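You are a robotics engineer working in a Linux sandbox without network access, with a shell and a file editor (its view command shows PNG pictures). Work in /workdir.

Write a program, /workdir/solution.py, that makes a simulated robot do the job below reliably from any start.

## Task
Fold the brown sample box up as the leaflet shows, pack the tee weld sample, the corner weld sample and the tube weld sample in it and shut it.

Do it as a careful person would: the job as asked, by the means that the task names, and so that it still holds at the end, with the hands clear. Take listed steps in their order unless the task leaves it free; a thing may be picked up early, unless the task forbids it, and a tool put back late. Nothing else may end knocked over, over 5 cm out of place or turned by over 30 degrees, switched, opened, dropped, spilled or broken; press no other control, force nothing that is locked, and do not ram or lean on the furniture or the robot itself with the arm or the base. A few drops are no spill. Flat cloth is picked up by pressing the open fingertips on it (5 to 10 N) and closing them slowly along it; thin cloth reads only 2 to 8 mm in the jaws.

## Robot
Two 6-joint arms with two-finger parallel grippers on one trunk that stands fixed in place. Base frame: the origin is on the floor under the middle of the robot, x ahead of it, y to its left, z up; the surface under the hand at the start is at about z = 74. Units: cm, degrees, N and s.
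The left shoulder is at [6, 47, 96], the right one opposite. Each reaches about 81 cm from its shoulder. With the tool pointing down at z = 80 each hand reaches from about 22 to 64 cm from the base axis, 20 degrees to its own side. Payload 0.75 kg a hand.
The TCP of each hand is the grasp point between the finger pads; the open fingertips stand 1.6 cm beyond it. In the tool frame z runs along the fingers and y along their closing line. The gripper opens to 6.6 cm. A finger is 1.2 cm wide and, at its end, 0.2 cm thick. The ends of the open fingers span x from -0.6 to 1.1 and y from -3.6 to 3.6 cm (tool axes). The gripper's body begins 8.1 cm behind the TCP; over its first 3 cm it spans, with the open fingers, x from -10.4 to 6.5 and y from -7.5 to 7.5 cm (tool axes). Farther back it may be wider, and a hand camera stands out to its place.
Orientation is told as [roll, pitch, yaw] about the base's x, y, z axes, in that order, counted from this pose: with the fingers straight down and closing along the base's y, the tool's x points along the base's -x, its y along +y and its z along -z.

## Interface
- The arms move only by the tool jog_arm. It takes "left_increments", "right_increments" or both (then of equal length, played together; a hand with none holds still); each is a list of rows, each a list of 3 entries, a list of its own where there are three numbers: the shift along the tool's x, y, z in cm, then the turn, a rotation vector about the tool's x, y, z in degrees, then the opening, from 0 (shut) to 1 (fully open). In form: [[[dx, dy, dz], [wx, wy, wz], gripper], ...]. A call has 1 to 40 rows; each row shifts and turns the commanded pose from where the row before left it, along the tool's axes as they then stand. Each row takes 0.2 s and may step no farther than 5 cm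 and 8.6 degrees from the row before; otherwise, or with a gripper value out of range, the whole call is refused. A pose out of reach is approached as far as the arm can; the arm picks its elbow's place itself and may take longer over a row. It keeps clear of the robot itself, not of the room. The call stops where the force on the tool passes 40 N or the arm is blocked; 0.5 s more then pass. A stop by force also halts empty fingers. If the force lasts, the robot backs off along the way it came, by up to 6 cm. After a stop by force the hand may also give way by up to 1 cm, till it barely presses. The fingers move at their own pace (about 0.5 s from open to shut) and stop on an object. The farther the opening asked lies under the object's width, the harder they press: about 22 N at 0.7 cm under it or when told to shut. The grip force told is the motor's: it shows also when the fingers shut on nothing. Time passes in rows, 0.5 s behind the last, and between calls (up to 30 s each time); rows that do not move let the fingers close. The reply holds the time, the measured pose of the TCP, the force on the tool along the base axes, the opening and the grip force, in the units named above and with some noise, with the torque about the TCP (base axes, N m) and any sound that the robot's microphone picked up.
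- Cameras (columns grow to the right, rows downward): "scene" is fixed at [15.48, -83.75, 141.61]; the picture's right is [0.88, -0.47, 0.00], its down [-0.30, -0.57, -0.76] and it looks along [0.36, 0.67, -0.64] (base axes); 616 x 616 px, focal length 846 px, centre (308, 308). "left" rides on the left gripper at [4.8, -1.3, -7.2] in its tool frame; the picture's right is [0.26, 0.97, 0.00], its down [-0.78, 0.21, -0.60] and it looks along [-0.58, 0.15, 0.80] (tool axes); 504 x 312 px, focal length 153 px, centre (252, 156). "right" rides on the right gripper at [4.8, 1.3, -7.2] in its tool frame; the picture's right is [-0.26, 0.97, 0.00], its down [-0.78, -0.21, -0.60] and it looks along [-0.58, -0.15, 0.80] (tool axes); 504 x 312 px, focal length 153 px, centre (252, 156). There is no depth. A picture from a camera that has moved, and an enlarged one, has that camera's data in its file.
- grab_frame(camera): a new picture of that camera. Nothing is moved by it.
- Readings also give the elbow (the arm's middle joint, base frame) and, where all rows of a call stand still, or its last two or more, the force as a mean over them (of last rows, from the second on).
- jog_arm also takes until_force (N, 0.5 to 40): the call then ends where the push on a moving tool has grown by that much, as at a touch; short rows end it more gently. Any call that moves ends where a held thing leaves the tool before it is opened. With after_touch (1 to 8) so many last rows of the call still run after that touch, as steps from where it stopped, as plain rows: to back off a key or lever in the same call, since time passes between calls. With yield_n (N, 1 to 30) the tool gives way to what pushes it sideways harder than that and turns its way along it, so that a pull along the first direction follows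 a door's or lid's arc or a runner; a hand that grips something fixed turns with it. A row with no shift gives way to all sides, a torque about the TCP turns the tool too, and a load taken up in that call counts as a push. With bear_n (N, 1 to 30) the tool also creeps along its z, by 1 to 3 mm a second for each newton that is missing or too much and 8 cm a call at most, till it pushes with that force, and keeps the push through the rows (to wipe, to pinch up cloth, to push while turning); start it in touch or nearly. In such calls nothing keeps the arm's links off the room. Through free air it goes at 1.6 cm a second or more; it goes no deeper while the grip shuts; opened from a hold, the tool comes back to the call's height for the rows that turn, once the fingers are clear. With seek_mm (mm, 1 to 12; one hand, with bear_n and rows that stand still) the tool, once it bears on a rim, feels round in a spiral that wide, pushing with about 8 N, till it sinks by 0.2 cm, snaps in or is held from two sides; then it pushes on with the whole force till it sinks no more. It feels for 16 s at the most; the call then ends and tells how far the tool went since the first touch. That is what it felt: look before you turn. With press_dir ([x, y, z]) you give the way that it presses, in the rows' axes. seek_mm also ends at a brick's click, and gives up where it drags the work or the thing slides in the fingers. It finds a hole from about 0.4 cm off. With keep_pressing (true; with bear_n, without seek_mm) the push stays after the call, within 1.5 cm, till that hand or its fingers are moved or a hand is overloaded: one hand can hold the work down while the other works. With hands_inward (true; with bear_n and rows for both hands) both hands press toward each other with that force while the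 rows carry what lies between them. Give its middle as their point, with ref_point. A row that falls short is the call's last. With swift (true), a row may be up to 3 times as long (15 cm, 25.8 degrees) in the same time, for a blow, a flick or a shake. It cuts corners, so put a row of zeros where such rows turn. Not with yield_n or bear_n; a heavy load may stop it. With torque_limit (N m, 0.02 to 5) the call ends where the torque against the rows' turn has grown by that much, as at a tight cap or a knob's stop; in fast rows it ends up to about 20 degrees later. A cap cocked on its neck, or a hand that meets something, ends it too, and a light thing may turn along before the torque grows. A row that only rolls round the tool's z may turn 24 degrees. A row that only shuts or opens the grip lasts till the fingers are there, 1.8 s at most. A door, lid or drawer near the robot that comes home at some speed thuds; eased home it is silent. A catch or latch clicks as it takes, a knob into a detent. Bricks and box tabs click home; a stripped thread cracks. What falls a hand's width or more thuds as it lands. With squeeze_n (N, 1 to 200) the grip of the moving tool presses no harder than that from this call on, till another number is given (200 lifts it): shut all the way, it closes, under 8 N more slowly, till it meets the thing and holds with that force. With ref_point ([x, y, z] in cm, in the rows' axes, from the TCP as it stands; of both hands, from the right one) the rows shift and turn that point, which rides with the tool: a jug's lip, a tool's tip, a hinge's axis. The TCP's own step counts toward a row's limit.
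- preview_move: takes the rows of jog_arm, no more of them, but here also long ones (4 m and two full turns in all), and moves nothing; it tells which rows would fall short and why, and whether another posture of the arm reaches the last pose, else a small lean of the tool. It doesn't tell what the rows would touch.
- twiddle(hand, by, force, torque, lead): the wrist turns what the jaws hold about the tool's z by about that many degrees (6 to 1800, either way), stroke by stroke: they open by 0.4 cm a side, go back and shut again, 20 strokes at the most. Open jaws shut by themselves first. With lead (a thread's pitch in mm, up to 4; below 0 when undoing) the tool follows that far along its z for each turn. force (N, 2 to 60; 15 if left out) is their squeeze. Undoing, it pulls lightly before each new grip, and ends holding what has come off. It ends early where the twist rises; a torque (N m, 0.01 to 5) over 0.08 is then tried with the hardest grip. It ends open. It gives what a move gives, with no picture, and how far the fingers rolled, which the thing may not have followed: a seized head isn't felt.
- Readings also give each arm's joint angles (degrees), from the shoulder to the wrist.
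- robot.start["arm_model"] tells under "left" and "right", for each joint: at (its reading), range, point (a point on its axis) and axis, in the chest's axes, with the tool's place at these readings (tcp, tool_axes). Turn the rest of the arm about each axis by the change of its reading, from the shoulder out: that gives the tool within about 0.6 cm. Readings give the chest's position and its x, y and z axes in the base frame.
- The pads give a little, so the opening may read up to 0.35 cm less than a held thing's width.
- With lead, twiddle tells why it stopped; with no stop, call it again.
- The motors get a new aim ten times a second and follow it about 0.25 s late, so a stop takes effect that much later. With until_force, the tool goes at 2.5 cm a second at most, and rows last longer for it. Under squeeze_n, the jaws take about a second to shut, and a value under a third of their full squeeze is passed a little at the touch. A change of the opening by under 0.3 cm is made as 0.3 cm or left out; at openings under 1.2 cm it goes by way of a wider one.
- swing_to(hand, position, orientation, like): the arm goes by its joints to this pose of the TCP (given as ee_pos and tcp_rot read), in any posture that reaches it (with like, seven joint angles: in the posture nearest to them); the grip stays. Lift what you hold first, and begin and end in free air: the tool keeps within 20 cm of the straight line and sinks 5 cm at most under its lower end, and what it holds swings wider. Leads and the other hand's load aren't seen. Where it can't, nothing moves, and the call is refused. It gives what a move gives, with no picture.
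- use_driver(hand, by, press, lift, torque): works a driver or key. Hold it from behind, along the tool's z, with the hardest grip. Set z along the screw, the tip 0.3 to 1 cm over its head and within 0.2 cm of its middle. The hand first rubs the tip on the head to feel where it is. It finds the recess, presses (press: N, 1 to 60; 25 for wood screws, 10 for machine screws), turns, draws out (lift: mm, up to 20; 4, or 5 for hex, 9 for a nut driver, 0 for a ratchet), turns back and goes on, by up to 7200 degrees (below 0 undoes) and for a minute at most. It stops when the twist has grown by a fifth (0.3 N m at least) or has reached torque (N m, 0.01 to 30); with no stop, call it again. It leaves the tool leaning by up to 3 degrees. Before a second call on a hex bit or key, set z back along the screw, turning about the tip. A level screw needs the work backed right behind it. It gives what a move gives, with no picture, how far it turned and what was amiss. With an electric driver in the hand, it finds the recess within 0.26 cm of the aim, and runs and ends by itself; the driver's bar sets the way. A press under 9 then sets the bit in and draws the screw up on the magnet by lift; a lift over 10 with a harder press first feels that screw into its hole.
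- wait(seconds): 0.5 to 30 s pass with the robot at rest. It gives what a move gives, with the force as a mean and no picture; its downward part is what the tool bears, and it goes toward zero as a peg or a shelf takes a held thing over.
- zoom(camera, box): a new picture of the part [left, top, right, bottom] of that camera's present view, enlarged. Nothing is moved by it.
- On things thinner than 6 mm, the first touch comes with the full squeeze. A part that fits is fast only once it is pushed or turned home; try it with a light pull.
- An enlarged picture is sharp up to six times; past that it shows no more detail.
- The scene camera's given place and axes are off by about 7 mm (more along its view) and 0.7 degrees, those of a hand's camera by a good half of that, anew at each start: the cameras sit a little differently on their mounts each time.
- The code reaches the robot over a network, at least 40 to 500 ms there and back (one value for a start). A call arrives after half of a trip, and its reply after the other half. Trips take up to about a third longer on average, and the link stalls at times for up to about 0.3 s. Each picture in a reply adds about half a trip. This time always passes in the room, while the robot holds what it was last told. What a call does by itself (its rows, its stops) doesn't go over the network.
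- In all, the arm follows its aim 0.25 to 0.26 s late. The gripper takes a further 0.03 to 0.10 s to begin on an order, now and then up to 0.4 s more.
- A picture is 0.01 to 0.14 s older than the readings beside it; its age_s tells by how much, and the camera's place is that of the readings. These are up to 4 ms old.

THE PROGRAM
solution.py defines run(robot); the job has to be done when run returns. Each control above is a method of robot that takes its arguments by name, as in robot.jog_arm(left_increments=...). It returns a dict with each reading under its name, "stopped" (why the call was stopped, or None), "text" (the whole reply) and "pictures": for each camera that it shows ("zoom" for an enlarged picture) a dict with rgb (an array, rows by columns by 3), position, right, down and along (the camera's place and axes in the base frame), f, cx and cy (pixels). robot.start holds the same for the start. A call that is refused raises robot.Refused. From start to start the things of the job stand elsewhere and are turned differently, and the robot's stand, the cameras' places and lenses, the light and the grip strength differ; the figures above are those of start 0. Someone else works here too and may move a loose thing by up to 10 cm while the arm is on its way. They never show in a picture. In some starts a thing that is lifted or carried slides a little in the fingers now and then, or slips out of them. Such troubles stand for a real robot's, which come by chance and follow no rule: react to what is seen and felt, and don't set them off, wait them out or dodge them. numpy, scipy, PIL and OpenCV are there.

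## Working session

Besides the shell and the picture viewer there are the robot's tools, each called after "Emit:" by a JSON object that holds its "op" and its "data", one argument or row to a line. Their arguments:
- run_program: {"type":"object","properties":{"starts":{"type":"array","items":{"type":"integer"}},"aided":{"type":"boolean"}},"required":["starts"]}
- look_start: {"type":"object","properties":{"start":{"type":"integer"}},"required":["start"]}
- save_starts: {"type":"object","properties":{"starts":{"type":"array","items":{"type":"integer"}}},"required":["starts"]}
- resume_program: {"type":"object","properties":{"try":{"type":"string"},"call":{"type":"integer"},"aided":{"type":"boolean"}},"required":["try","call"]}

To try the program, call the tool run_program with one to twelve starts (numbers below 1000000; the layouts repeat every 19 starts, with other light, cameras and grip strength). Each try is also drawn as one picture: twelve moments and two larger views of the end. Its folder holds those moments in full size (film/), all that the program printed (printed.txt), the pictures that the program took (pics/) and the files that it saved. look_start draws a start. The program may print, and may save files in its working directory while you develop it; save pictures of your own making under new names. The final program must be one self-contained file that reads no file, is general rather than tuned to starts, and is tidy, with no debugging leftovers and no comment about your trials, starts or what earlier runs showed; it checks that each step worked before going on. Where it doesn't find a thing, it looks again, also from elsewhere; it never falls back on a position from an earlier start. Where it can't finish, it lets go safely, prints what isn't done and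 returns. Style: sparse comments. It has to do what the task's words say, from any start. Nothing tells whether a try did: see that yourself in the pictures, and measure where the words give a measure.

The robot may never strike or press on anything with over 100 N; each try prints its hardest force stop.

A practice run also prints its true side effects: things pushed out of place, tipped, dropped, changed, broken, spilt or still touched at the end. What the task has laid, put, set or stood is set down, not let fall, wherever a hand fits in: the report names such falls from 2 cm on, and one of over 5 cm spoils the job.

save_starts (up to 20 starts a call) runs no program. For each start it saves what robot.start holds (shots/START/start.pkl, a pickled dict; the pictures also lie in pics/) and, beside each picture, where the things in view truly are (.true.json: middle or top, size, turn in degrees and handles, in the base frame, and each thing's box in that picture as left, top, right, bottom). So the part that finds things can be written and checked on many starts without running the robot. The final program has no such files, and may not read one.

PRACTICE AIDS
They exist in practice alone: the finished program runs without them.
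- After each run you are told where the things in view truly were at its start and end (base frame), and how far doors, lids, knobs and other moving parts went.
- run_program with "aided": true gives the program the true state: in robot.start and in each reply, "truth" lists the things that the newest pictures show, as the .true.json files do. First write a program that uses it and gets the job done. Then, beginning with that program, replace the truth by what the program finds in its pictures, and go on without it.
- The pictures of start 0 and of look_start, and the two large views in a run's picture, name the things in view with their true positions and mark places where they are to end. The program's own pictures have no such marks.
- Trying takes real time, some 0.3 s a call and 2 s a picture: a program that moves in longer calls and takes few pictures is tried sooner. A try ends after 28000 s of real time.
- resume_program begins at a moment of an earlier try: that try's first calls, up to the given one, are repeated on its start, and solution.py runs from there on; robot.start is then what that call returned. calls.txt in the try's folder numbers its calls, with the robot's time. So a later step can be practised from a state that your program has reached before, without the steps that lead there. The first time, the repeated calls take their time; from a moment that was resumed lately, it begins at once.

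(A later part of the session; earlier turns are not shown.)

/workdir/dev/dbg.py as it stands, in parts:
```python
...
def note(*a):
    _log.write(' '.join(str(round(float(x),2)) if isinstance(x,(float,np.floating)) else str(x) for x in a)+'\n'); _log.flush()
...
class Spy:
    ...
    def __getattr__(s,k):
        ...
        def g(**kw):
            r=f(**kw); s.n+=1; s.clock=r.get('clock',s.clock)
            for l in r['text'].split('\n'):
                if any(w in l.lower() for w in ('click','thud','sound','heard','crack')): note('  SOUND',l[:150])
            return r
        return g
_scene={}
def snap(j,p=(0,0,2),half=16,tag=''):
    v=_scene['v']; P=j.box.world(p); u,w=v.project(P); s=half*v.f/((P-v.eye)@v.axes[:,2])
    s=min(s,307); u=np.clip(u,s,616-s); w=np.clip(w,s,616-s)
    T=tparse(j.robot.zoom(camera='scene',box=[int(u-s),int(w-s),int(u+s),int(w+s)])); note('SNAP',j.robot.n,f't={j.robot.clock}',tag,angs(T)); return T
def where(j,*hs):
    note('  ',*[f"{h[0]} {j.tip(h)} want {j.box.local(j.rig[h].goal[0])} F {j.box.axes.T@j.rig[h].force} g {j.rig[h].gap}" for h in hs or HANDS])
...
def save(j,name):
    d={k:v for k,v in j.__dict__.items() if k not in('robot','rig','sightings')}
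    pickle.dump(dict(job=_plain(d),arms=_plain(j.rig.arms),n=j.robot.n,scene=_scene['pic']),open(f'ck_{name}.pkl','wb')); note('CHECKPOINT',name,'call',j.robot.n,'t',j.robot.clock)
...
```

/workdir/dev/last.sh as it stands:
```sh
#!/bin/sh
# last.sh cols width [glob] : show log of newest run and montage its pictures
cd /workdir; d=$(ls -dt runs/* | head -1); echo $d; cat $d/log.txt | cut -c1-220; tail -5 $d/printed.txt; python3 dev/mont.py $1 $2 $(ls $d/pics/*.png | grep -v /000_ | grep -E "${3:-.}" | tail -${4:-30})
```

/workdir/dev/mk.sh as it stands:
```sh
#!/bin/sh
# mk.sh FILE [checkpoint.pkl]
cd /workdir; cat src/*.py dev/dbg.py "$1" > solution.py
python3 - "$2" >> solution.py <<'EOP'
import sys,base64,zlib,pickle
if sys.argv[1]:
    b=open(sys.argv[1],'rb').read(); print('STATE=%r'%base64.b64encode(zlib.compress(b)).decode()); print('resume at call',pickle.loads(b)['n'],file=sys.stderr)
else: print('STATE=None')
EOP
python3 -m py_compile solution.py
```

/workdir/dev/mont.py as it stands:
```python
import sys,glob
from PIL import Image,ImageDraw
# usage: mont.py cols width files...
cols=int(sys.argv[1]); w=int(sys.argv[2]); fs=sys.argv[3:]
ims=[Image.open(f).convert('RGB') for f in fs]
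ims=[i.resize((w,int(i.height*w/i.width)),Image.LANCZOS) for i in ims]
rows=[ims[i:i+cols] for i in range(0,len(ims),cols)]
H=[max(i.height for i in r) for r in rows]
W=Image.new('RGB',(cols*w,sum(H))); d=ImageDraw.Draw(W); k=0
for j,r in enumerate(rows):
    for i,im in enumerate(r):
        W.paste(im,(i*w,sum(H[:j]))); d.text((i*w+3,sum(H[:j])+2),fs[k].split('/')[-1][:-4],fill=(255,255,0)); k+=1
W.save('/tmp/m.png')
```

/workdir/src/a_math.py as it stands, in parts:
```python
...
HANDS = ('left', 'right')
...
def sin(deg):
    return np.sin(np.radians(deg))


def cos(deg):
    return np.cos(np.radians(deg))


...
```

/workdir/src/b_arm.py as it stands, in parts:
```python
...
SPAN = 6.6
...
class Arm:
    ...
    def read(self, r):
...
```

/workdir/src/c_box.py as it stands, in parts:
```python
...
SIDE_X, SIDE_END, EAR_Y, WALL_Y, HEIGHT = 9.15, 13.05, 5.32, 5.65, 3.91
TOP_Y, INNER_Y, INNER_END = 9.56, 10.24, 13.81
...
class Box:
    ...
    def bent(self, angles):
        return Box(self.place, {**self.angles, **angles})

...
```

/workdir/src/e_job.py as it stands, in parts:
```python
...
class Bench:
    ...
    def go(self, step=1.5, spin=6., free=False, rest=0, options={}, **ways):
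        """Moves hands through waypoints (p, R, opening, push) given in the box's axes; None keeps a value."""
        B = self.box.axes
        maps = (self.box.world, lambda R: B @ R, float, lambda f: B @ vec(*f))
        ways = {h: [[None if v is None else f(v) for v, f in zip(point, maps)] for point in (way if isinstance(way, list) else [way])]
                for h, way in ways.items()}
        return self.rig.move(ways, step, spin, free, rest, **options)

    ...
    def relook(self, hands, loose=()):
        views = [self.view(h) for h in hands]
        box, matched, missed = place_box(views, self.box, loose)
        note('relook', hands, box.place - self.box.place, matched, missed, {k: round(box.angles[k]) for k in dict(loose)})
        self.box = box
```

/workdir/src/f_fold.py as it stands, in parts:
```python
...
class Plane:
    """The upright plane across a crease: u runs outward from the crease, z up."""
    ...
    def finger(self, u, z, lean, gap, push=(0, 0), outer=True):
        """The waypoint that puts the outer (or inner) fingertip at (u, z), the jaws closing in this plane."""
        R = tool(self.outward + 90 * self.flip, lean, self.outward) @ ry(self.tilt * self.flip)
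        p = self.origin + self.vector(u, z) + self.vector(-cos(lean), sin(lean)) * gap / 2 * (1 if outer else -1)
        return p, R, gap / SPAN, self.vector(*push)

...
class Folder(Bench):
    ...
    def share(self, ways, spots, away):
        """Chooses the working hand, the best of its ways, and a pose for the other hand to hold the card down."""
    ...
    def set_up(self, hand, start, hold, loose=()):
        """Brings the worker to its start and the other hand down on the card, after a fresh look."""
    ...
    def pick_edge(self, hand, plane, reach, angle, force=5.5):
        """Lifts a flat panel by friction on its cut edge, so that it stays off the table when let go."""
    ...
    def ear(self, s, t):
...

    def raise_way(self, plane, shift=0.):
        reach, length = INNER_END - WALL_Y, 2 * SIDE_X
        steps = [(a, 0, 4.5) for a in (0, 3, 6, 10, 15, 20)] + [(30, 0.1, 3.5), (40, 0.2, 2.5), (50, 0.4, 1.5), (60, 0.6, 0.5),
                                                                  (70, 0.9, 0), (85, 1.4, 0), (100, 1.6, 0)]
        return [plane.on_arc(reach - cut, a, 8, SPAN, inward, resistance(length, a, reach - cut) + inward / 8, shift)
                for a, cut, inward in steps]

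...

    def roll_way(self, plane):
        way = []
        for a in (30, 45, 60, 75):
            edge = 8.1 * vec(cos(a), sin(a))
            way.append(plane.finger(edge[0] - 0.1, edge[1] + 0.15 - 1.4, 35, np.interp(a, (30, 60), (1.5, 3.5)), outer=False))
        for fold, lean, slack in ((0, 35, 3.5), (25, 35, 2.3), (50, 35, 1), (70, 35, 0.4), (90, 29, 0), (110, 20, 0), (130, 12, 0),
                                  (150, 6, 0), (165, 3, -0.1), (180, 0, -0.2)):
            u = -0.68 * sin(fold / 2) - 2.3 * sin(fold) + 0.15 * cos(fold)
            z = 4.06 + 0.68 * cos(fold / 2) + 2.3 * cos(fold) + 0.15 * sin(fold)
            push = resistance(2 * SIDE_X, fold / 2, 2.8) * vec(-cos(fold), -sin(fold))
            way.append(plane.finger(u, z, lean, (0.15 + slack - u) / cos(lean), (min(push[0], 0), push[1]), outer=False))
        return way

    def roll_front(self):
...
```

```bash
cd /workdir && python3 - <<'EOF'
s=open('src/f_fold.py').read()
b=s.index("    def raise_way")
s=s[:b]+'''    def right_side(self, s):
        """Pushes a side upright once more, as folding its ears lets it sag."""
        planes = [Plane((s * SIDE_X, 0), 90 - 90 * s, flip, tilt) for flip in (1, -1) for tilt in (0, 10, -10, 20, -20)]
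        ways = [[p.finger(3, 6, 8, SPAN), p.finger(3, 2.9, 8, SPAN), p.finger(0.2, 2.9, 8, SPAN, (-1, 0)), p.finger(2, 2.9, 8, SPAN),
                 p.finger(2, 6.5, 8, SPAN)] for p in planes]
        hand, i, hold = self.share([(way, abs(p.tilt) / 25) for way, p in zip(ways, planes)], [(-3 * s, 0), (-6 * s, 0)], 90 + 90 * s)
        self.set_up(hand, ways[i][0][:3], hold)
        self.go(**{hand: ways[i][1:3]}, step=0.7)
        snap(self, (s * 9, 0, 2), 7, 'up'); where(self)
        self.go(**{hand: ways[i][3:]})
        self.box = self.box.bent({('side', s): 72})

'''+s[b:]
open('src/f_fold.py','w').write(s)
EOF
cat > dev/f3.py <<'EOF'
@guard
def run(j):
    j.ear(-1,1); j.ear(-1,-1); j.right_side(-1); j.ear(1,1); j.ear(1,-1); j.right_side(1); snap(j); save(j,'ears')
EOF
dev/mk.sh dev/f3.py runs/028_start8/ck_sides.pkl
```

```text
resume at call 71
```

Emit:
{"op": "resume_program", "data": {
  "try": "028_start8",
  "call": 71,
  "aided": true
}}

```text
start 8: the program ran to its end; ended at 188 s after 52 calls; force stops 0; side effects: lab box is still touched; picture: runs/032_start8/film.png
truly, at the start (base frame, cm): brown sample box middle [36.2, -3.8, 74.1], turned -35.0 degrees; tee weld sample middle [39.6, 24.8, 75.0], turned -35.0 degrees; brown sample box inside top [36.3, -3.6, 74.3], turned -35.0 degrees; corner weld sample middle [23.7, 20.0, 75.0], turned 99.0 degrees; tube weld sample middle [62.7, -18.0, 75.0], turned 59.0 degrees; brown sample box right front ear middle [40.7, -16.5, 74.1], turned to -0.0 degrees (shut 90.0, open 0.0); brown sample box right side middle [45.2, -10.2, 74.1], turned to 0.0 degrees (shut 90.0, open 0.0); brown sample box wall top middle [30.4, -11.8, 74.1], turned to -0.0 degrees (shut 90.0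, open 0.0); brown sample box front wall middle [31.7, -10.0, 74.1], turned to -0.0 degrees (shut 90.0, open 0.0); brown sample box inner wall middle [29.1, -13.7, 74.1], turned to -0.0 degrees (shut 90.0, open 0.0); brown sample box right back ear middle [49.6, -4.0, 74.1], turned to 0.0 degrees (shut 90.0, open 0.0); brown sample box left lid wing middle [36.6, 14.3, 74.1], turned to 0.0 degrees (shut 90.0, open 0.0); brown sample box left back ear middle [31.5, 8.8, 74.1], turned to 0.0 degrees (shut 90.0, open 0.0); brown sample box back wall middle [40.6, 2.5, 74.1], turned to -0.0 degrees (shut 90.0, open 0.0); brown sample box left front ear middle [22.6, -3.7, 74.1], turned to -0.0 degrees (shut 90.0, open 0.0); brown sample box left side middle [27.1, 2.7, 74.1], turned to 0.0 degrees (shut 90.0, open 0.0)
truly, at the end (base frame, cm): brown sample box middle [36.2, -4.1, 74.1], turned -35.0 degrees; tee weld sample middle [39.6, 24.8, 75.0], turned -35.0 degrees; brown sample box inside top [36.3, -3.9, 74.3], turned -35.0 degrees; corner weld sample middle [23.7, 20.0, 75.0], turned 99.0 degrees; tube weld sample middle [62.7, -18.0, 75.0], turned 59.0 degrees; brown sample box left side middle [28.0, 1.6, 75.9], turned to 66.3 degrees (shut 90.0, open 0.0); brown sample box left back ear middle [33.1, 5.5, 76.8], turned to 70.8 degrees (shut 90.0, open 0.0); brown sample box right side middle [44.1, -9.6, 76.0], turned to 74.3 degrees (shut 90.0, open 0.0); brown sample box left front ear middle [26.4, -4.4, 76.9], turned to 76.7 degrees (shut 90.0, open 0.0); brown sample box right back ear middle [45.8, -3.5, 76.6], turned to 73.6 degrees (shut 90.0, open 0.0); brown sample box right front ear middle [38.7, -13.6, 76.6], turned to 65.6 degrees (shut 90.0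, open 0.0); brown sample box back wall middle [40.5, 2.2, 74.1], turned to 0.2 degrees (shut 90.0, open 0.0); brown sample box front wall middle [31.8, -10.3, 74.2], turned to 0.0 degrees (shut 90.0, open 0.0); brown sample box wall top middle [30.5, -12.2, 74.2], turned to -0.0 degrees (shut 90.0, open 0.0); brown sample box inner wall middle [29.2, -14.0, 74.2], turned to -0.0 degrees (shut 90.0, open 0.0); brown sample box left lid wing middle [36.5, 14.0, 74.2], turned to -0.0 degrees (shut 90.0, open 0.0)
truly, parts that move: brown sample box right front ear turns from 90 (shut) to 0 (open) degrees: -0 at the start, -0 to 129.2 on the way, 65.6 at the end; brown sample box right side turns from 90 (shut) to 0 (open) degrees: 0 at the start, 0 to 91.8 on the way, 74.3 at the end; brown sample box wall top turns from 90 (shut) to 0 (open) degrees: -0 at the start, -0 to -0 on the way, -0 at the end; brown sample box front wall turns from 90 (shut) to 0 (open) degrees: -0 at the start, -0 to -0 on the way, 0 at the end; brown sample box inner wall turns from 90 (shut) to 0 (open) degrees: -0 at the start, -0 to -0 on the way, -0 at the end; brown sample box right back ear turns from 90 (shut) to 0 (open) degrees: 0 at the start, 0 to 143.5 on the way, 73.6 at the end; brown sample box left lid wing turns from 90 (shut) to 0 (open) degrees: 0 at the start, 0 to 0 on the way, -0 at the end; brown sample box left back ear turns from 90 (shut) to 0 (open) degrees: 0 at the start, 0 to 138.9 on the way, 70.8 at the end
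```

```bash
cd /workdir && dev/last.sh 5 380 zoom 10 | grep -v "^   l"
```

```text
runs/032_start8
share left 2 margin 3 hold [3.   0.   0.62] [ 0.32 -0.56  0.77] [-0.88  0.12  0.45]
(1, 0, 20, 60, 0.6)
relook ['left'] [-0.16  0.04 -0.3 ] 104 14 {}
SNAP 76 t=109.4 arc ls=55 rs=74 lbe=139 box=[36.3, -4.4, 74.1] yaw -35.0 tilt 0
relook ('left', 'right') [0.24 0.01 0.42] 165 5 {('back ear', -1): 75, ('side', -1): 60}
SNAP 80 t=113.0 rest ls=56 rs=74 lbe=71 box=[36.3, -4.4, 74.1] yaw -35.0 tilt 0
share left 44 margin 0.16 hold [3.   0.   0.62] [ 0.32 -0.56  0.77] [-0.88  0.12  0.45]
(-1, 0, 14, 60, 0.6)
relook ['left'] [ 0.75 -0.46 -5.13] 14 56 {}
SNAP 85 t=125.3 arc ls=56 rs=74 lfe=151 lbe=71 box=[36.3, -4.4, 74.1] yaw -35.0 tilt 0
relook ('left', 'right') [-0.42  0.13  5.79] 64 35 {('front ear', -1): 83, ('side', -1): 55}
SNAP 89 t=128.9 rest ls=55 rs=74 lfe=77 lbe=71 box=[36.3, -4.4, 74.1] yaw -35.0 tilt 0
share left 1 margin 3 hold [3.   0.   0.62] [ 0.32 -0.56  0.77] [-0.88  0.12  0.45]
relook ['left'] [-0.23  0.04  0.17] 102 4 {}
SNAP 93 t=137.8 up ls=90 rs=74 lfe=77 lbe=71 box=[36.3, -4.4, 74.1] yaw -35.0 tilt 0
share right 54 margin 1.89 hold [-6.    0.    0.52] [-0.22  0.38  0.9 ] [-0.45  0.78 -0.44]
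(-1, 12, 14, 45, 0.6)
relook ('left', 'right') [ 0.05  0.5  -1.34] 115 32 {}
SNAP 104 t=162.4 arc ls=66 rs=64 lfe=77 lbe=71 rbe=144 box=[36.2, -4.1, 74.1] yaw -35.0 tilt 0
relook ('left', 'right') [-0.03 -0.08  0.49] 116 50 {('back ear', 1): 76, ('side', 1): 62}
SNAP 108 t=166.1 rest ls=66 rs=64 lfe=77 lbe=71 rbe=74 box=[36.2, -4.1, 74.1] yaw -35.0 tilt 0
share right 38 margin 3 hold [-6.    0.    0.52] [-0.22  0.38  0.9 ] [-0.45  0.78 -0.44]
(-1, 0, 20, 60, 0.6)
relook ['right'] [ 0.06 -0.11  0.34] 102 2 {}
SNAP 113 t=175.9 arc ls=66 rs=55 lfe=77 rfe=129 lbe=71 rbe=74 box=[36.2, -4.1, 74.1] yaw -35.0 tilt 0
relook ('left', 'right') [ 0.07  0.02 -0.14] 127 34 {('front ear', 1): 70, ('side', 1): 63}
SNAP 117 t=179.5 rest ls=66 rs=62 rfe=66 lbe=71 rbe=74 box=[36.2, -4.1, 74.1] yaw -35.0 tilt 0
share right 7 margin 2.51 hold [-6.    0.    0.52] [-0.22  0.38  0.9 ] [-0.45  0.78 -0.44]
relook ['right'] [-0.02 -0.04  0.37] 94 2 {}
SNAP 121 t=185.9 up ls=66 rs=92 rfe=66 lbe=71 rbe=74 box=[36.2, -4.1, 74.1] yaw -35.0 tilt 0
SNAP 123 t=187.7  ls=66 rs=74 lfe=77 rfe=66 lbe=71 rbe=74 box=[36.2, -4.1, 74.1] yaw -35.0 tilt 0
CHECKPOINT ears call 123 t 187.7
```

```bash
cd /workdir && python3 - <<'EOF'
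s=open('src/f_fold.py').read()
a=s.index("    def raise_way"); b=s.index("    def roll_way")
s=s[:a]+'''    def raise_way(self, plane):
        reach, length = INNER_END - WALL_Y, 2 * SIDE_X
        way = [plane.finger(reach + 0.5, plane.floor, 8, SPAN)]
        for a, below, force in ((5, 0.7, 1.5), (12, 1, 2), (22, 1.2, 2), (32, 1.4, 2), (45, 1.6, 2), (60, 1.8, 1.8), (75, 2, 1.8), (90, 2.2, 2)):
            way.append(plane.finger(reach * cos(a) + 0.15 * sin(a) - 0.14 * below, plane.floor + reach * sin(a) - below, 8, SPAN, (-force, 0)))
        return way + [plane.finger(-1, 5.9, 8, SPAN, (-2.5, 0))]

    def raise_front(self):
        planes = [Plane((0, -WALL_Y), -90, flip, tilt) for flip in (1, -1) for tilt in (0, 10, -10, 20, -20)]
        hand, i, hold = self.share([(self.raise_way(p), abs(p.tilt) / 25) for p in planes], [(-2, 4), (2, 4)], 90)
        plane, reach = planes[i], INNER_END - WALL_Y
        self.set_up(hand, plane.finger(reach + 0.5, 5, 8, SPAN)[:3], hold)
        self.pick_edge(hand, plane, reach, 35, 4)
        way = self.raise_way(plane)
        self.go(**{hand: way[0]}, step=0.8)
        snap(self, (0, -8, 2), 11, 'low'); where(self)
        self.go(**{hand: way[1:6]}, step=0.6)
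        snap(self, (0, -8, 2), 11, 'lift'); where(self)
        self.go(**{hand: way[6:]}, step=0.6)
        snap(self, (0, -8, 2), 11, 'peak'); where(self)
        self.go(**{hand: [plane.finger(3, 6, 8, SPAN), plane.finger(8, 6, 8, SPAN), plane.finger(8, 10, 8, SPAN)]})
        self.box = self.box.bent({'front': 42, 'top': 10, 'inner': 10})
        self.relook(HANDS, {'front': 15, 'top': 8, 'inner': 8})
        snap(self, (0, -8, 2), 11, 'rest')

'''+s[b:]
open('src/f_fold.py','w').write(s)
EOF
cat > dev/f3.py <<'EOF'
@guard
def run(j):
    j.raise_front(); save(j,'raised'); j.roll_front(); save(j,'rolled')
EOF
dev/mk.sh dev/f3.py runs/032_start8/ck_ears.pkl
```

```text
resume at call 123
```

Emit:
{"op": "resume_program", "data": {
  "try": "032_start8",
  "call": 123,
  "aided": true
}}

```text
start 8: the program ran to its end; ended at 242 s after 45 calls; force stops 0; side effects: none; picture: runs/033_start8/film.png
truly, at the start (base frame, cm): brown sample box middle [36.2, -3.8, 74.1], turned -35.0 degrees; tee weld sample middle [39.6, 24.8, 75.0], turned -35.0 degrees; brown sample box inside top [36.3, -3.6, 74.3], turned -35.0 degrees; corner weld sample middle [23.7, 20.0, 75.0], turned 99.0 degrees; tube weld sample middle [62.7, -18.0, 75.0], turned 59.0 degrees; brown sample box right front ear middle [40.7, -16.5, 74.1], turned to -0.0 degrees (shut 90.0, open 0.0); brown sample box right side middle [45.2, -10.2, 74.1], turned to 0.0 degrees (shut 90.0, open 0.0); brown sample box wall top middle [30.4, -11.8, 74.1], turned to -0.0 degrees (shut 90.0, open 0.0); brown sample box front wall middle [31.7, -10.0, 74.1], turned to -0.0 degrees (shut 90.0, open 0.0); brown sample box inner wall middle [29.1, -13.7, 74.1], turned to -0.0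 degrees (shut 90.0, open 0.0); brown sample box right back ear middle [49.6, -4.0, 74.1], turned to 0.0 degrees (shut 90.0, open 0.0); brown sample box left lid wing middle [36.6, 14.3, 74.1], turned to 0.0 degrees (shut 90.0, open 0.0); brown sample box left back ear middle [31.5, 8.8, 74.1], turned to 0.0 degrees (shut 90.0, open 0.0); brown sample box back wall middle [40.6, 2.5, 74.1], turned to -0.0 degrees (shut 90.0, open 0.0); brown sample box left front ear middle [22.6, -3.7, 74.1], turned to -0.0 degrees (shut 90.0, open 0.0); brown sample box left side middle [27.1, 2.7, 74.1], turned to 0.0 degrees (shut 90.0, open 0.0)
truly, at the end (base frame, cm): brown sample box middle [36.5, -3.8, 74.1], turned -33.0 degrees; tee weld sample middle [39.6, 24.8, 75.0], turned -35.0 degrees; brown sample box inside top [36.6, -3.6, 74.3], turned -33.0 degrees; corner weld sample middle [23.7, 20.0, 75.0], turned 99.0 degrees; tube weld sample middle [62.7, -18.0, 75.0], turned 59.0 degrees; brown sample box right front ear middle [39.4, -13.2, 76.6], turned to 65.8 degrees (shut 90.0, open 0.0); brown sample box left front ear middle [26.8, -4.4, 76.9], turned to 76.7 degrees (shut 90.0, open 0.0); brown sample box wall top middle [31.1, -12.1, 74.2], turned to -0.0 degrees (shut 90.0, open 0.0); brown sample box front wall middle [32.3, -10.2, 74.2], turned to 0.2 degrees (shut 90.0, open 0.0); brown sample box inner wall middle [29.8, -13.9, 74.2], turned to -0.0 degrees (shut 90.0, open 0.0); brown sample box left side middle [28.2, 1.7, 76.0], turned to 66.3 degrees (shut 90.0, open 0.0); brown sample box right side middle [44.6, -9.1, 76.0], turned to 74.3 degrees (shut 90.0, open 0.0); brown sample box left back ear middle [33.1, 5.7, 76.8], turned to 70.8 degrees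 (shut 90.0, open 0.0); brown sample box back wall middle [40.7, 2.6, 74.2], turned to 0.0 degrees (shut 90.0, open 0.0); brown sample box right back ear middle [46.1, -3.0, 76.6], turned to 73.6 degrees (shut 90.0, open 0.0); brown sample box lid middle [44.6, 8.6, 74.2], turned to -0.1 degrees (shut 90.0, open 0.0)
truly, parts that move: brown sample box right front ear turns from 90 (shut) to 0 (open) degrees: -0 at the start, -0 to 129.2 on the way, 65.8 at the end; brown sample box right side turns from 90 (shut) to 0 (open) degrees: 0 at the start, 0 to 91.8 on the way, 74.3 at the end; brown sample box wall top turns from 90 (shut) to 0 (open) degrees: -0 at the start, -0 to -0 on the way, -0 at the end; brown sample box front wall turns from 90 (shut) to 0 (open) degrees: -0 at the start, -0 to 0.2 on the way, 0.2 at the end; brown sample box inner wall turns from 90 (shut) to 0 (open) degrees: -0 at the start, -0 to -0 on the way, -0 at the end; brown sample box right back ear turns from 90 (shut) to 0 (open) degrees: 0 at the start, 0 to 143.5 on the way, 73.6 at the end; brown sample box left lid wing turns from 90 (shut) to 0 (open) degrees: 0 at the start, 0 to 0 on the way, -0 at the end; brown sample box left back ear turns from 90 (shut) to 0 (open) degrees: 0 at the start, 0 to 138.9 on the way, 70.8 at the end
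```

```bash
cd /workdir && dev/last.sh 4 480 zoom 12
```

```text
runs/033_start8
share right 6 margin 2.42 hold [-2.    4.    0.62] [0.   0.64 0.77] [-0.71  0.54 -0.45]
tight way -1.52
relook ('left', 'right') [ 0.06  0.17 -0.13] 77 40 {}
edge [2.92 5.4 ]
lifted [3.22 5.53]
ls=66 rs=74 lfe=77 rfe=66 lbe=71 rbe=74 box=[36.2, -4.1, 74.1] yaw -35.0 tilt 0
SNAP 137 t=204.2 low ls=66 rs=74 lfe=77 rfe=66 lbe=71 rbe=74 box=[36.2, -4.1, 74.1] yaw -35.0 tilt 0
   l [-6.07 -0.19  6.58] want [-2.    4.    0.62] F [ 6.02 -2.59 -4.5 ] g 0.0 r [ 5.45 -9.4   1.93] want [ -0.   -11.04   0.66] F [0.19 3.7  2.6 ] g 6.59
SNAP 139 t=207.4 lift ls=66 rs=74 lfe=77 rfe=66 lbe=71 rbe=74 box=[36.2, -4.1, 74.1] yaw -35.0 tilt 0
   l [-6.08 -0.21  6.61] want [-2.    4.    0.62] F [ 5.6  -1.66 -2.5 ] g 0.0 r [ 3.99 -6.34  4.99] want [-0.   -8.03  4.83] F [  1.08 -10.65   0.8 ] g 6.59
SNAP 141 t=208.4 peak ls=66 rs=74 lfe=77 rfe=66 lbe=71 rbe=74 box=[36.2, -4.1, 74.1] yaw -35.0 tilt 0
   l [-6.08 -0.21  6.62] want [-2.    4.    0.62] F [ 4.62 -2.36 -2.7 ] g 0.0 r [ 3.98 -6.32  5.  ] want [ 0.   -1.38  6.36] F [ -0.46 -10.39   0.8 ] g 6.59
relook ('left', 'right') [-0.06  0.31 -1.35] 40 51 {'front': 32, 'top': 8, 'inner': 8}
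SNAP 145 t=211.2 rest ls=66 rs=74 lfe=77 rfe=66 lbe=71 rbe=74 box=[36.2, -4.1, 74.1] yaw -35.0 tilt 0
CHECKPOINT raised call 145 t 211.2
share right 9 margin 3 hold [2.   4.   0.62] [-0.32  0.56  0.77] [-0.88  0.12 -0.45]
relook ('left', 'right') [ 0.17 -0.27  1.48] 177 64 {}
SNAP 154 t=230.3 5 ls=66 rs=74 lfe=77 rfe=66 lbe=71 rbe=74 box=[36.2, -4.1, 74.1] yaw -35.0 tilt 0
   l [-2.58 -2.65  9.59] want [2.   4.   0.62] F [-0.47 -0.21  3.  ] g 0.0 r [  7.51 -12.16   5.88] want [-0.   -7.55  5.81] F [-2.01 -8.41  2.6 ] g 4.37
SNAP 156 t=232.7 8 ls=66 rs=74 lfe=77 rfe=66 lbe=71 rbe=74 box=[36.2, -4.1, 74.1] yaw -35.0 tilt 0
   l [-2.59 -2.62  9.54] want [2.   4.   0.62] F [-0.42 -0.79  3.4 ] g 0.0 r [  6.07 -10.35   3.77] want [-0.   -4.67  4.48] F [ -3.01 -10.1    3.6 ] g 3.89
SNAP 158 t=234.5 10 ls=66 rs=77 lfe=77 rfe=66 lbe=71 rbe=74 box=[36.2, -4.1, 74.1] yaw -35.0 tilt 0
   l [-2.61 -2.61  9.49] want [2.   4.   0.62] F [ 0.79 -0.42  3.  ] g 0.0 r [  5.69 -10.29   2.71] want [-0.   -4.34  3.27] F [ -3.89 -11.46   3.5 ] g 3.27
SNAP 160 t=236.1 12 ls=66 rs=82 lfe=77 rfe=70 lbe=71 rbe=74 box=[36.3, -4.1, 74.2] yaw -35.0 tilt 0
   l [-2.61 -2.58  9.46] want [2.   4.   0.62] F [-0.67  0.26  2.1 ] g 0.0 r [  5.53 -10.65   2.12] want [-0.   -4.76  2.21] F [ -3.03 -12.32   4.3 ] g 2.08
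SNAP 162 t=237.4 14 ls=66 rs=81 lfe=77 rfe=66 lbe=71 rbe=74 box=[36.3, -4.1, 74.2] yaw -35.0 tilt 0
   l [-2.62 -2.57  9.45] want [2.   4.   0.62] F [-0.89 -1.    3.1 ] g 0.0 r [  5.47 -10.88   2.04] want [ 0.   -5.21  1.76] F [ -4.45 -13.08   6.2 ] g 0.73
SNAP 164 t=239.0 pinch ls=66 rs=74 lfe=77 rfe=66 lbe=71 rbe=74 box=[36.3, -4.1, 74.2] yaw -35.0 tilt 0
   l [-2.6  -2.56  9.43] want [2.   4.   0.62] F [-0.77 -0.3   2.6 ] g 0.0 r [  5.41 -10.88   2.03] want [ 0.   -5.21  1.76] F [ 0.39  1.87 -2.1 ] g 0.0
relook ('left', 'right') [ 0.68 -0.47  4.62] 45 119 {'front': 81}
SNAP 168 t=241.0 rest ls=66 rs=74 lfe=77 rfe=66 lbe=71 rbe=74 box=[36.5, -3.8, 74.1] yaw -33.0 tilt 0
CHECKPOINT rolled call 168 t 241.0
```

```bash
cd /workdir && python3 - <<'EOF'
s=open('dev/dbg.py').read()
s=s.replace("""            return r
        return g""","""            if k=='jog_arm' and any(w in r['text'] for w in ('short','clear','reach','block','itself')): note('  TEXT',r['text'].split('clock')[0][:400].replace('\\n',' | '))
            return r
        return g""")
open('dev/dbg.py','w').write(s)
EOF
python3 dev/mont.py 4 480 runs/033*/film/0[0-3]*.png; ls runs/033*/film; grep -n "" runs/033*/calls.txt | sed -n 122,135p; cat > dev/f3.py <<'EOF'
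@guard
def run(j):
    f=j.rig.take
    def take(r):
        f(r); note(r['text'][:330].replace('\n',' | '))
    j.rig.take=take
    j.pick_edge=lambda *a: 1/0
    try: j.raise_front()
    except ZeroDivisionError: snap(j,(0,0,12),30); where(j)
EOF
dev/mk.sh dev/f3.py runs/032_start8/ck_ears.pkl
```

```text
00_101s.png
01_109s.png
02_119s.png
03_138s.png
04_152s.png
05_162s.png
06_172s.png
07_183s.png
08_195s.png
09_220s.png
10_233s.png
11_242s.png
122:122 187.7 s jog_arm
123:123 187.8 s zoom
124:124 191.3 s jog_arm
125:125 194.7 s jog_arm
126:126 194.8 s grab_frame
127:127 195.1 s grab_frame
128:128 196.0 s jog_arm
129:129 196.8 s jog_arm
130:130 197.7 s jog_arm
131:131 199.3 s jog_arm
132:132 200.1 s jog_arm
133:133 201.2 s jog_arm
134:134 201.3 s grab_frame
135:135 203.2 s jog_armresume at call 123
```

Emit:
{"op": "resume_program", "data": {
  "try": "032_start8",
  "call": 123,
  "aided": true
}}

```text
start 8: the program ran to its end; ended at 197 s after 7 calls; force stops 0; side effects: none; picture: runs/034_start8/film.png
truly, at the start (base frame, cm): brown sample box middle [36.2, -3.8, 74.1], turned -35.0 degrees; tee weld sample middle [39.6, 24.8, 75.0], turned -35.0 degrees; brown sample box inside top [36.3, -3.6, 74.3], turned -35.0 degrees; corner weld sample middle [23.7, 20.0, 75.0], turned 99.0 degrees; tube weld sample middle [62.7, -18.0, 75.0], turned 59.0 degrees; brown sample box right front ear middle [40.7, -16.5, 74.1], turned to -0.0 degrees (shut 90.0, open 0.0); brown sample box right side middle [45.2, -10.2, 74.1], turned to 0.0 degrees (shut 90.0, open 0.0); brown sample box wall top middle [30.4, -11.8, 74.1], turned to -0.0 degrees (shut 90.0, open 0.0); brown sample box front wall middle [31.7, -10.0, 74.1], turned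 to -0.0 degrees (shut 90.0, open 0.0); brown sample box inner wall middle [29.1, -13.7, 74.1], turned to -0.0 degrees (shut 90.0, open 0.0); brown sample box right back ear middle [49.6, -4.0, 74.1], turned to 0.0 degrees (shut 90.0, open 0.0); brown sample box left lid wing middle [36.6, 14.3, 74.1], turned to 0.0 degrees (shut 90.0, open 0.0); brown sample box left back ear middle [31.5, 8.8, 74.1], turned to 0.0 degrees (shut 90.0, open 0.0); brown sample box back wall middle [40.6, 2.5, 74.1], turned to -0.0 degrees (shut 90.0, open 0.0); brown sample box left front ear middle [22.6, -3.7, 74.1], turned to -0.0 degrees (shut 90.0, open 0.0); brown sample box left side middle [27.1, 2.7, 74.1], turned to 0.0 degrees (shut 90.0, open 0.0)
truly, at the end (base frame, cm): brown sample box middle [36.2, -4.1, 74.1], turned -35.0 degrees; tee weld sample middle [39.6, 24.8, 75.0], turned -35.0 degrees; brown sample box inside top [36.3, -3.9, 74.3], turned -35.0 degrees; corner weld sample middle [23.7, 20.0, 75.0], turned 99.0 degrees; tube weld sample middle [62.7, -18.0, 75.0], turned 59.0 degrees; brown sample box right front ear middle [38.8, -13.6, 76.6], turned to 65.6 degrees (shut 90.0, open 0.0); brown sample box left side middle [28.1, 1.6, 76.0], turned to 66.3 degrees (shut 90.0, open 0.0); brown sample box left front ear middle [26.5, -4.4, 76.9], turned to 76.7 degrees (shut 90.0, open 0.0); brown sample box left back ear middle [33.1, 5.5, 76.8], turned to 70.8 degrees (shut 90.0, open 0.0); brown sample box front wall middle [31.8, -10.3, 74.2], turned to 0.0 degrees (shut 90.0, open 0.0); brown sample box right side middle [44.1, -9.6, 76.0], turned to 74.3 degrees (shut 90.0, open 0.0); brown sample box wall top middle [30.5, -12.2, 74.2], turned to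 -0.0 degrees (shut 90.0, open 0.0); brown sample box inner wall middle [29.2, -14.0, 74.2], turned to -0.0 degrees (shut 90.0, open 0.0); brown sample box right back ear middle [45.9, -3.6, 76.6], turned to 73.6 degrees (shut 90.0, open 0.0); brown sample box back wall middle [40.6, 2.2, 74.2], turned to 0.1 degrees (shut 90.0, open 0.0); brown sample box left lid wing middle [36.5, 14.0, 74.2], turned to -0.0 degrees (shut 90.0, open 0.0)
truly, parts that move: brown sample box right front ear turns from 90 (shut) to 0 (open) degrees: -0 at the start, -0 to 65.6 on the way, 65.6 at the end; brown sample box right side turns from 90 (shut) to 0 (open) degrees: 0 at the start, 0 to 74.3 on the way, 74.3 at the end; brown sample box wall top turns from 90 (shut) to 0 (open) degrees: -0 at the start, -0 to -0 on the way, -0 at the end; brown sample box front wall turns from 90 (shut) to 0 (open) degrees: -0 at the start, -0 to -0 on the way, 0 at the end; brown sample box inner wall turns from 90 (shut) to 0 (open) degrees: -0 at the start, -0 to -0 on the way, -0 at the end; brown sample box right back ear turns from 90 (shut) to 0 (open) degrees: 0 at the start, 0 to 73.6 on the way, 73.6 at the end; brown sample box left lid wing turns from 90 (shut) to 0 (open) degrees: 0 at the start, 0 to 0 on the way, -0 at the end; brown sample box left back ear turns from 90 (shut) to 0 (open) degrees: 0 at the start, 0 to 70.8 on the way, 70.8 at the end
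```

```bash
cd /workdir && cut -c1-420 runs/034*/log.txt; python3 dev/mont.py 1 616 runs/034*/pics/*zoom.png
```

```text
share right 6 margin 2.42 hold [-2.    4.    0.62] [0.   0.64 0.77] [-0.71  0.54 -0.45]
clock: 191.2 | left_ee_pos: [31.23, -0.73, 82.19] | left_tcp_rot: [0.2, -25.7, -93.5] | left_wrist_force: [-0.1, 1.5, -6.3] | left_ft_torque: [-0.15, -0.07, 0.0] | left_finger_gap: 0.0 | left_grip_force: 25.8 | left_joint angles: [56.7, 34.9, 0.0, 89.6, 25.1, 37.1, -54.5] | left_elbow: [18.08, 28.59, 117.21] | right_ee_pos: [43.04, -7.96, 82.35] | 
tight way -1.52
  TEXT 
clock: 194.6 | left_ee_pos: [31.19, -0.88, 82.42] | left_tcp_rot: [0.1, -26.0, -93.5] | left_wrist_force: [1.0, -2.0, -4.3] | left_ft_torque: [0.09, 0.06, 0.03] | left_finger_gap: 0.0 | left_grip_force: 25.8 | left_joint angles: [56.7, 34.8, 0.0, 89.4, 25.6, 37.2, -54.8] | left_elbow: [18.08, 28.59, 117.21] | right_ee_pos: [36.47, -9.54, 81.52] | r
relook ('left', 'right') [ 0.09  0.18 -0.2 ] 86 39 {}
  TEXT 
clock: 195.9 | left_ee_pos: [31.2, -0.92, 82.47] | left_tcp_rot: [0.2, -26.1, -93.6] | left_wrist_force: [0.2, -1.2, -3.1] | left_ft_torque: [0.16, 0.09, 0.0] | left_finger_gap: 0.0 | left_grip_force: 25.4 | left_joint angles: [56.7, 34.8, 0.0, 89.4, 25.7, 37.2, -55.0] | left_elbow: [18.08, 28.59, 117.21] | left hand out of reach, approached as f
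  TEXT 
clock: 196.8 | left_ee_pos: [31.21, -0.95, 82.49] | left_tcp_rot: [0.2, -26.2, -93.6] | left_wrist_force: [-0.2, -1.4, -3.5] | left_ft_torque: [0.14, 0.12, -0.03] | left_finger_gap: 0.0 | left_grip_force: 26.0 | left_joint angles: [56.7, 34.8, 0.0, 89.4, 25.7, 37.2, -55.0] | left_elbow: [18.1, 28.61, 117.31] | left hand out of reach, approached a
SNAP 130 t=196.8  ls=66 rs=74 lfe=77 rfe=66 lbe=71 rbe=74 box=[36.2, -4.1, 74.1] yaw -35.0 tilt 0
   l [-5.89 -0.37  6.73] want [-2.    4.    0.62] F [ 0.65 -1.26 -3.5 ] g 0.0 r [ 3.72 -4.76  5.83] want [  0.07 -11.24   5.46] F [ 1.49 14.09 -4.  ] g 6.59
```

```bash
cd /workdir && python3 - <<'EOF'
s=open('dev/dbg.py').read()
a=s.index("            if k=='jog_arm' and any"); b=s.index("            return r\n        return g")
s=s[:a]+"""            if k=='jog_arm':
                for l in r['text'].split('\\n'):
                    if any(w in l for w in ('short','clear','reach','block','itself')): note('  TEXT',l[:300])
"""+s[b:]
open('dev/dbg.py','w').write(s)
EOF
cat runs/034*/printed.txt | head; python3 dev/mont.py 2 616 runs/034*/pics/*zoom.png runs/034*/film/11*.png
```

```text
(no output)
```

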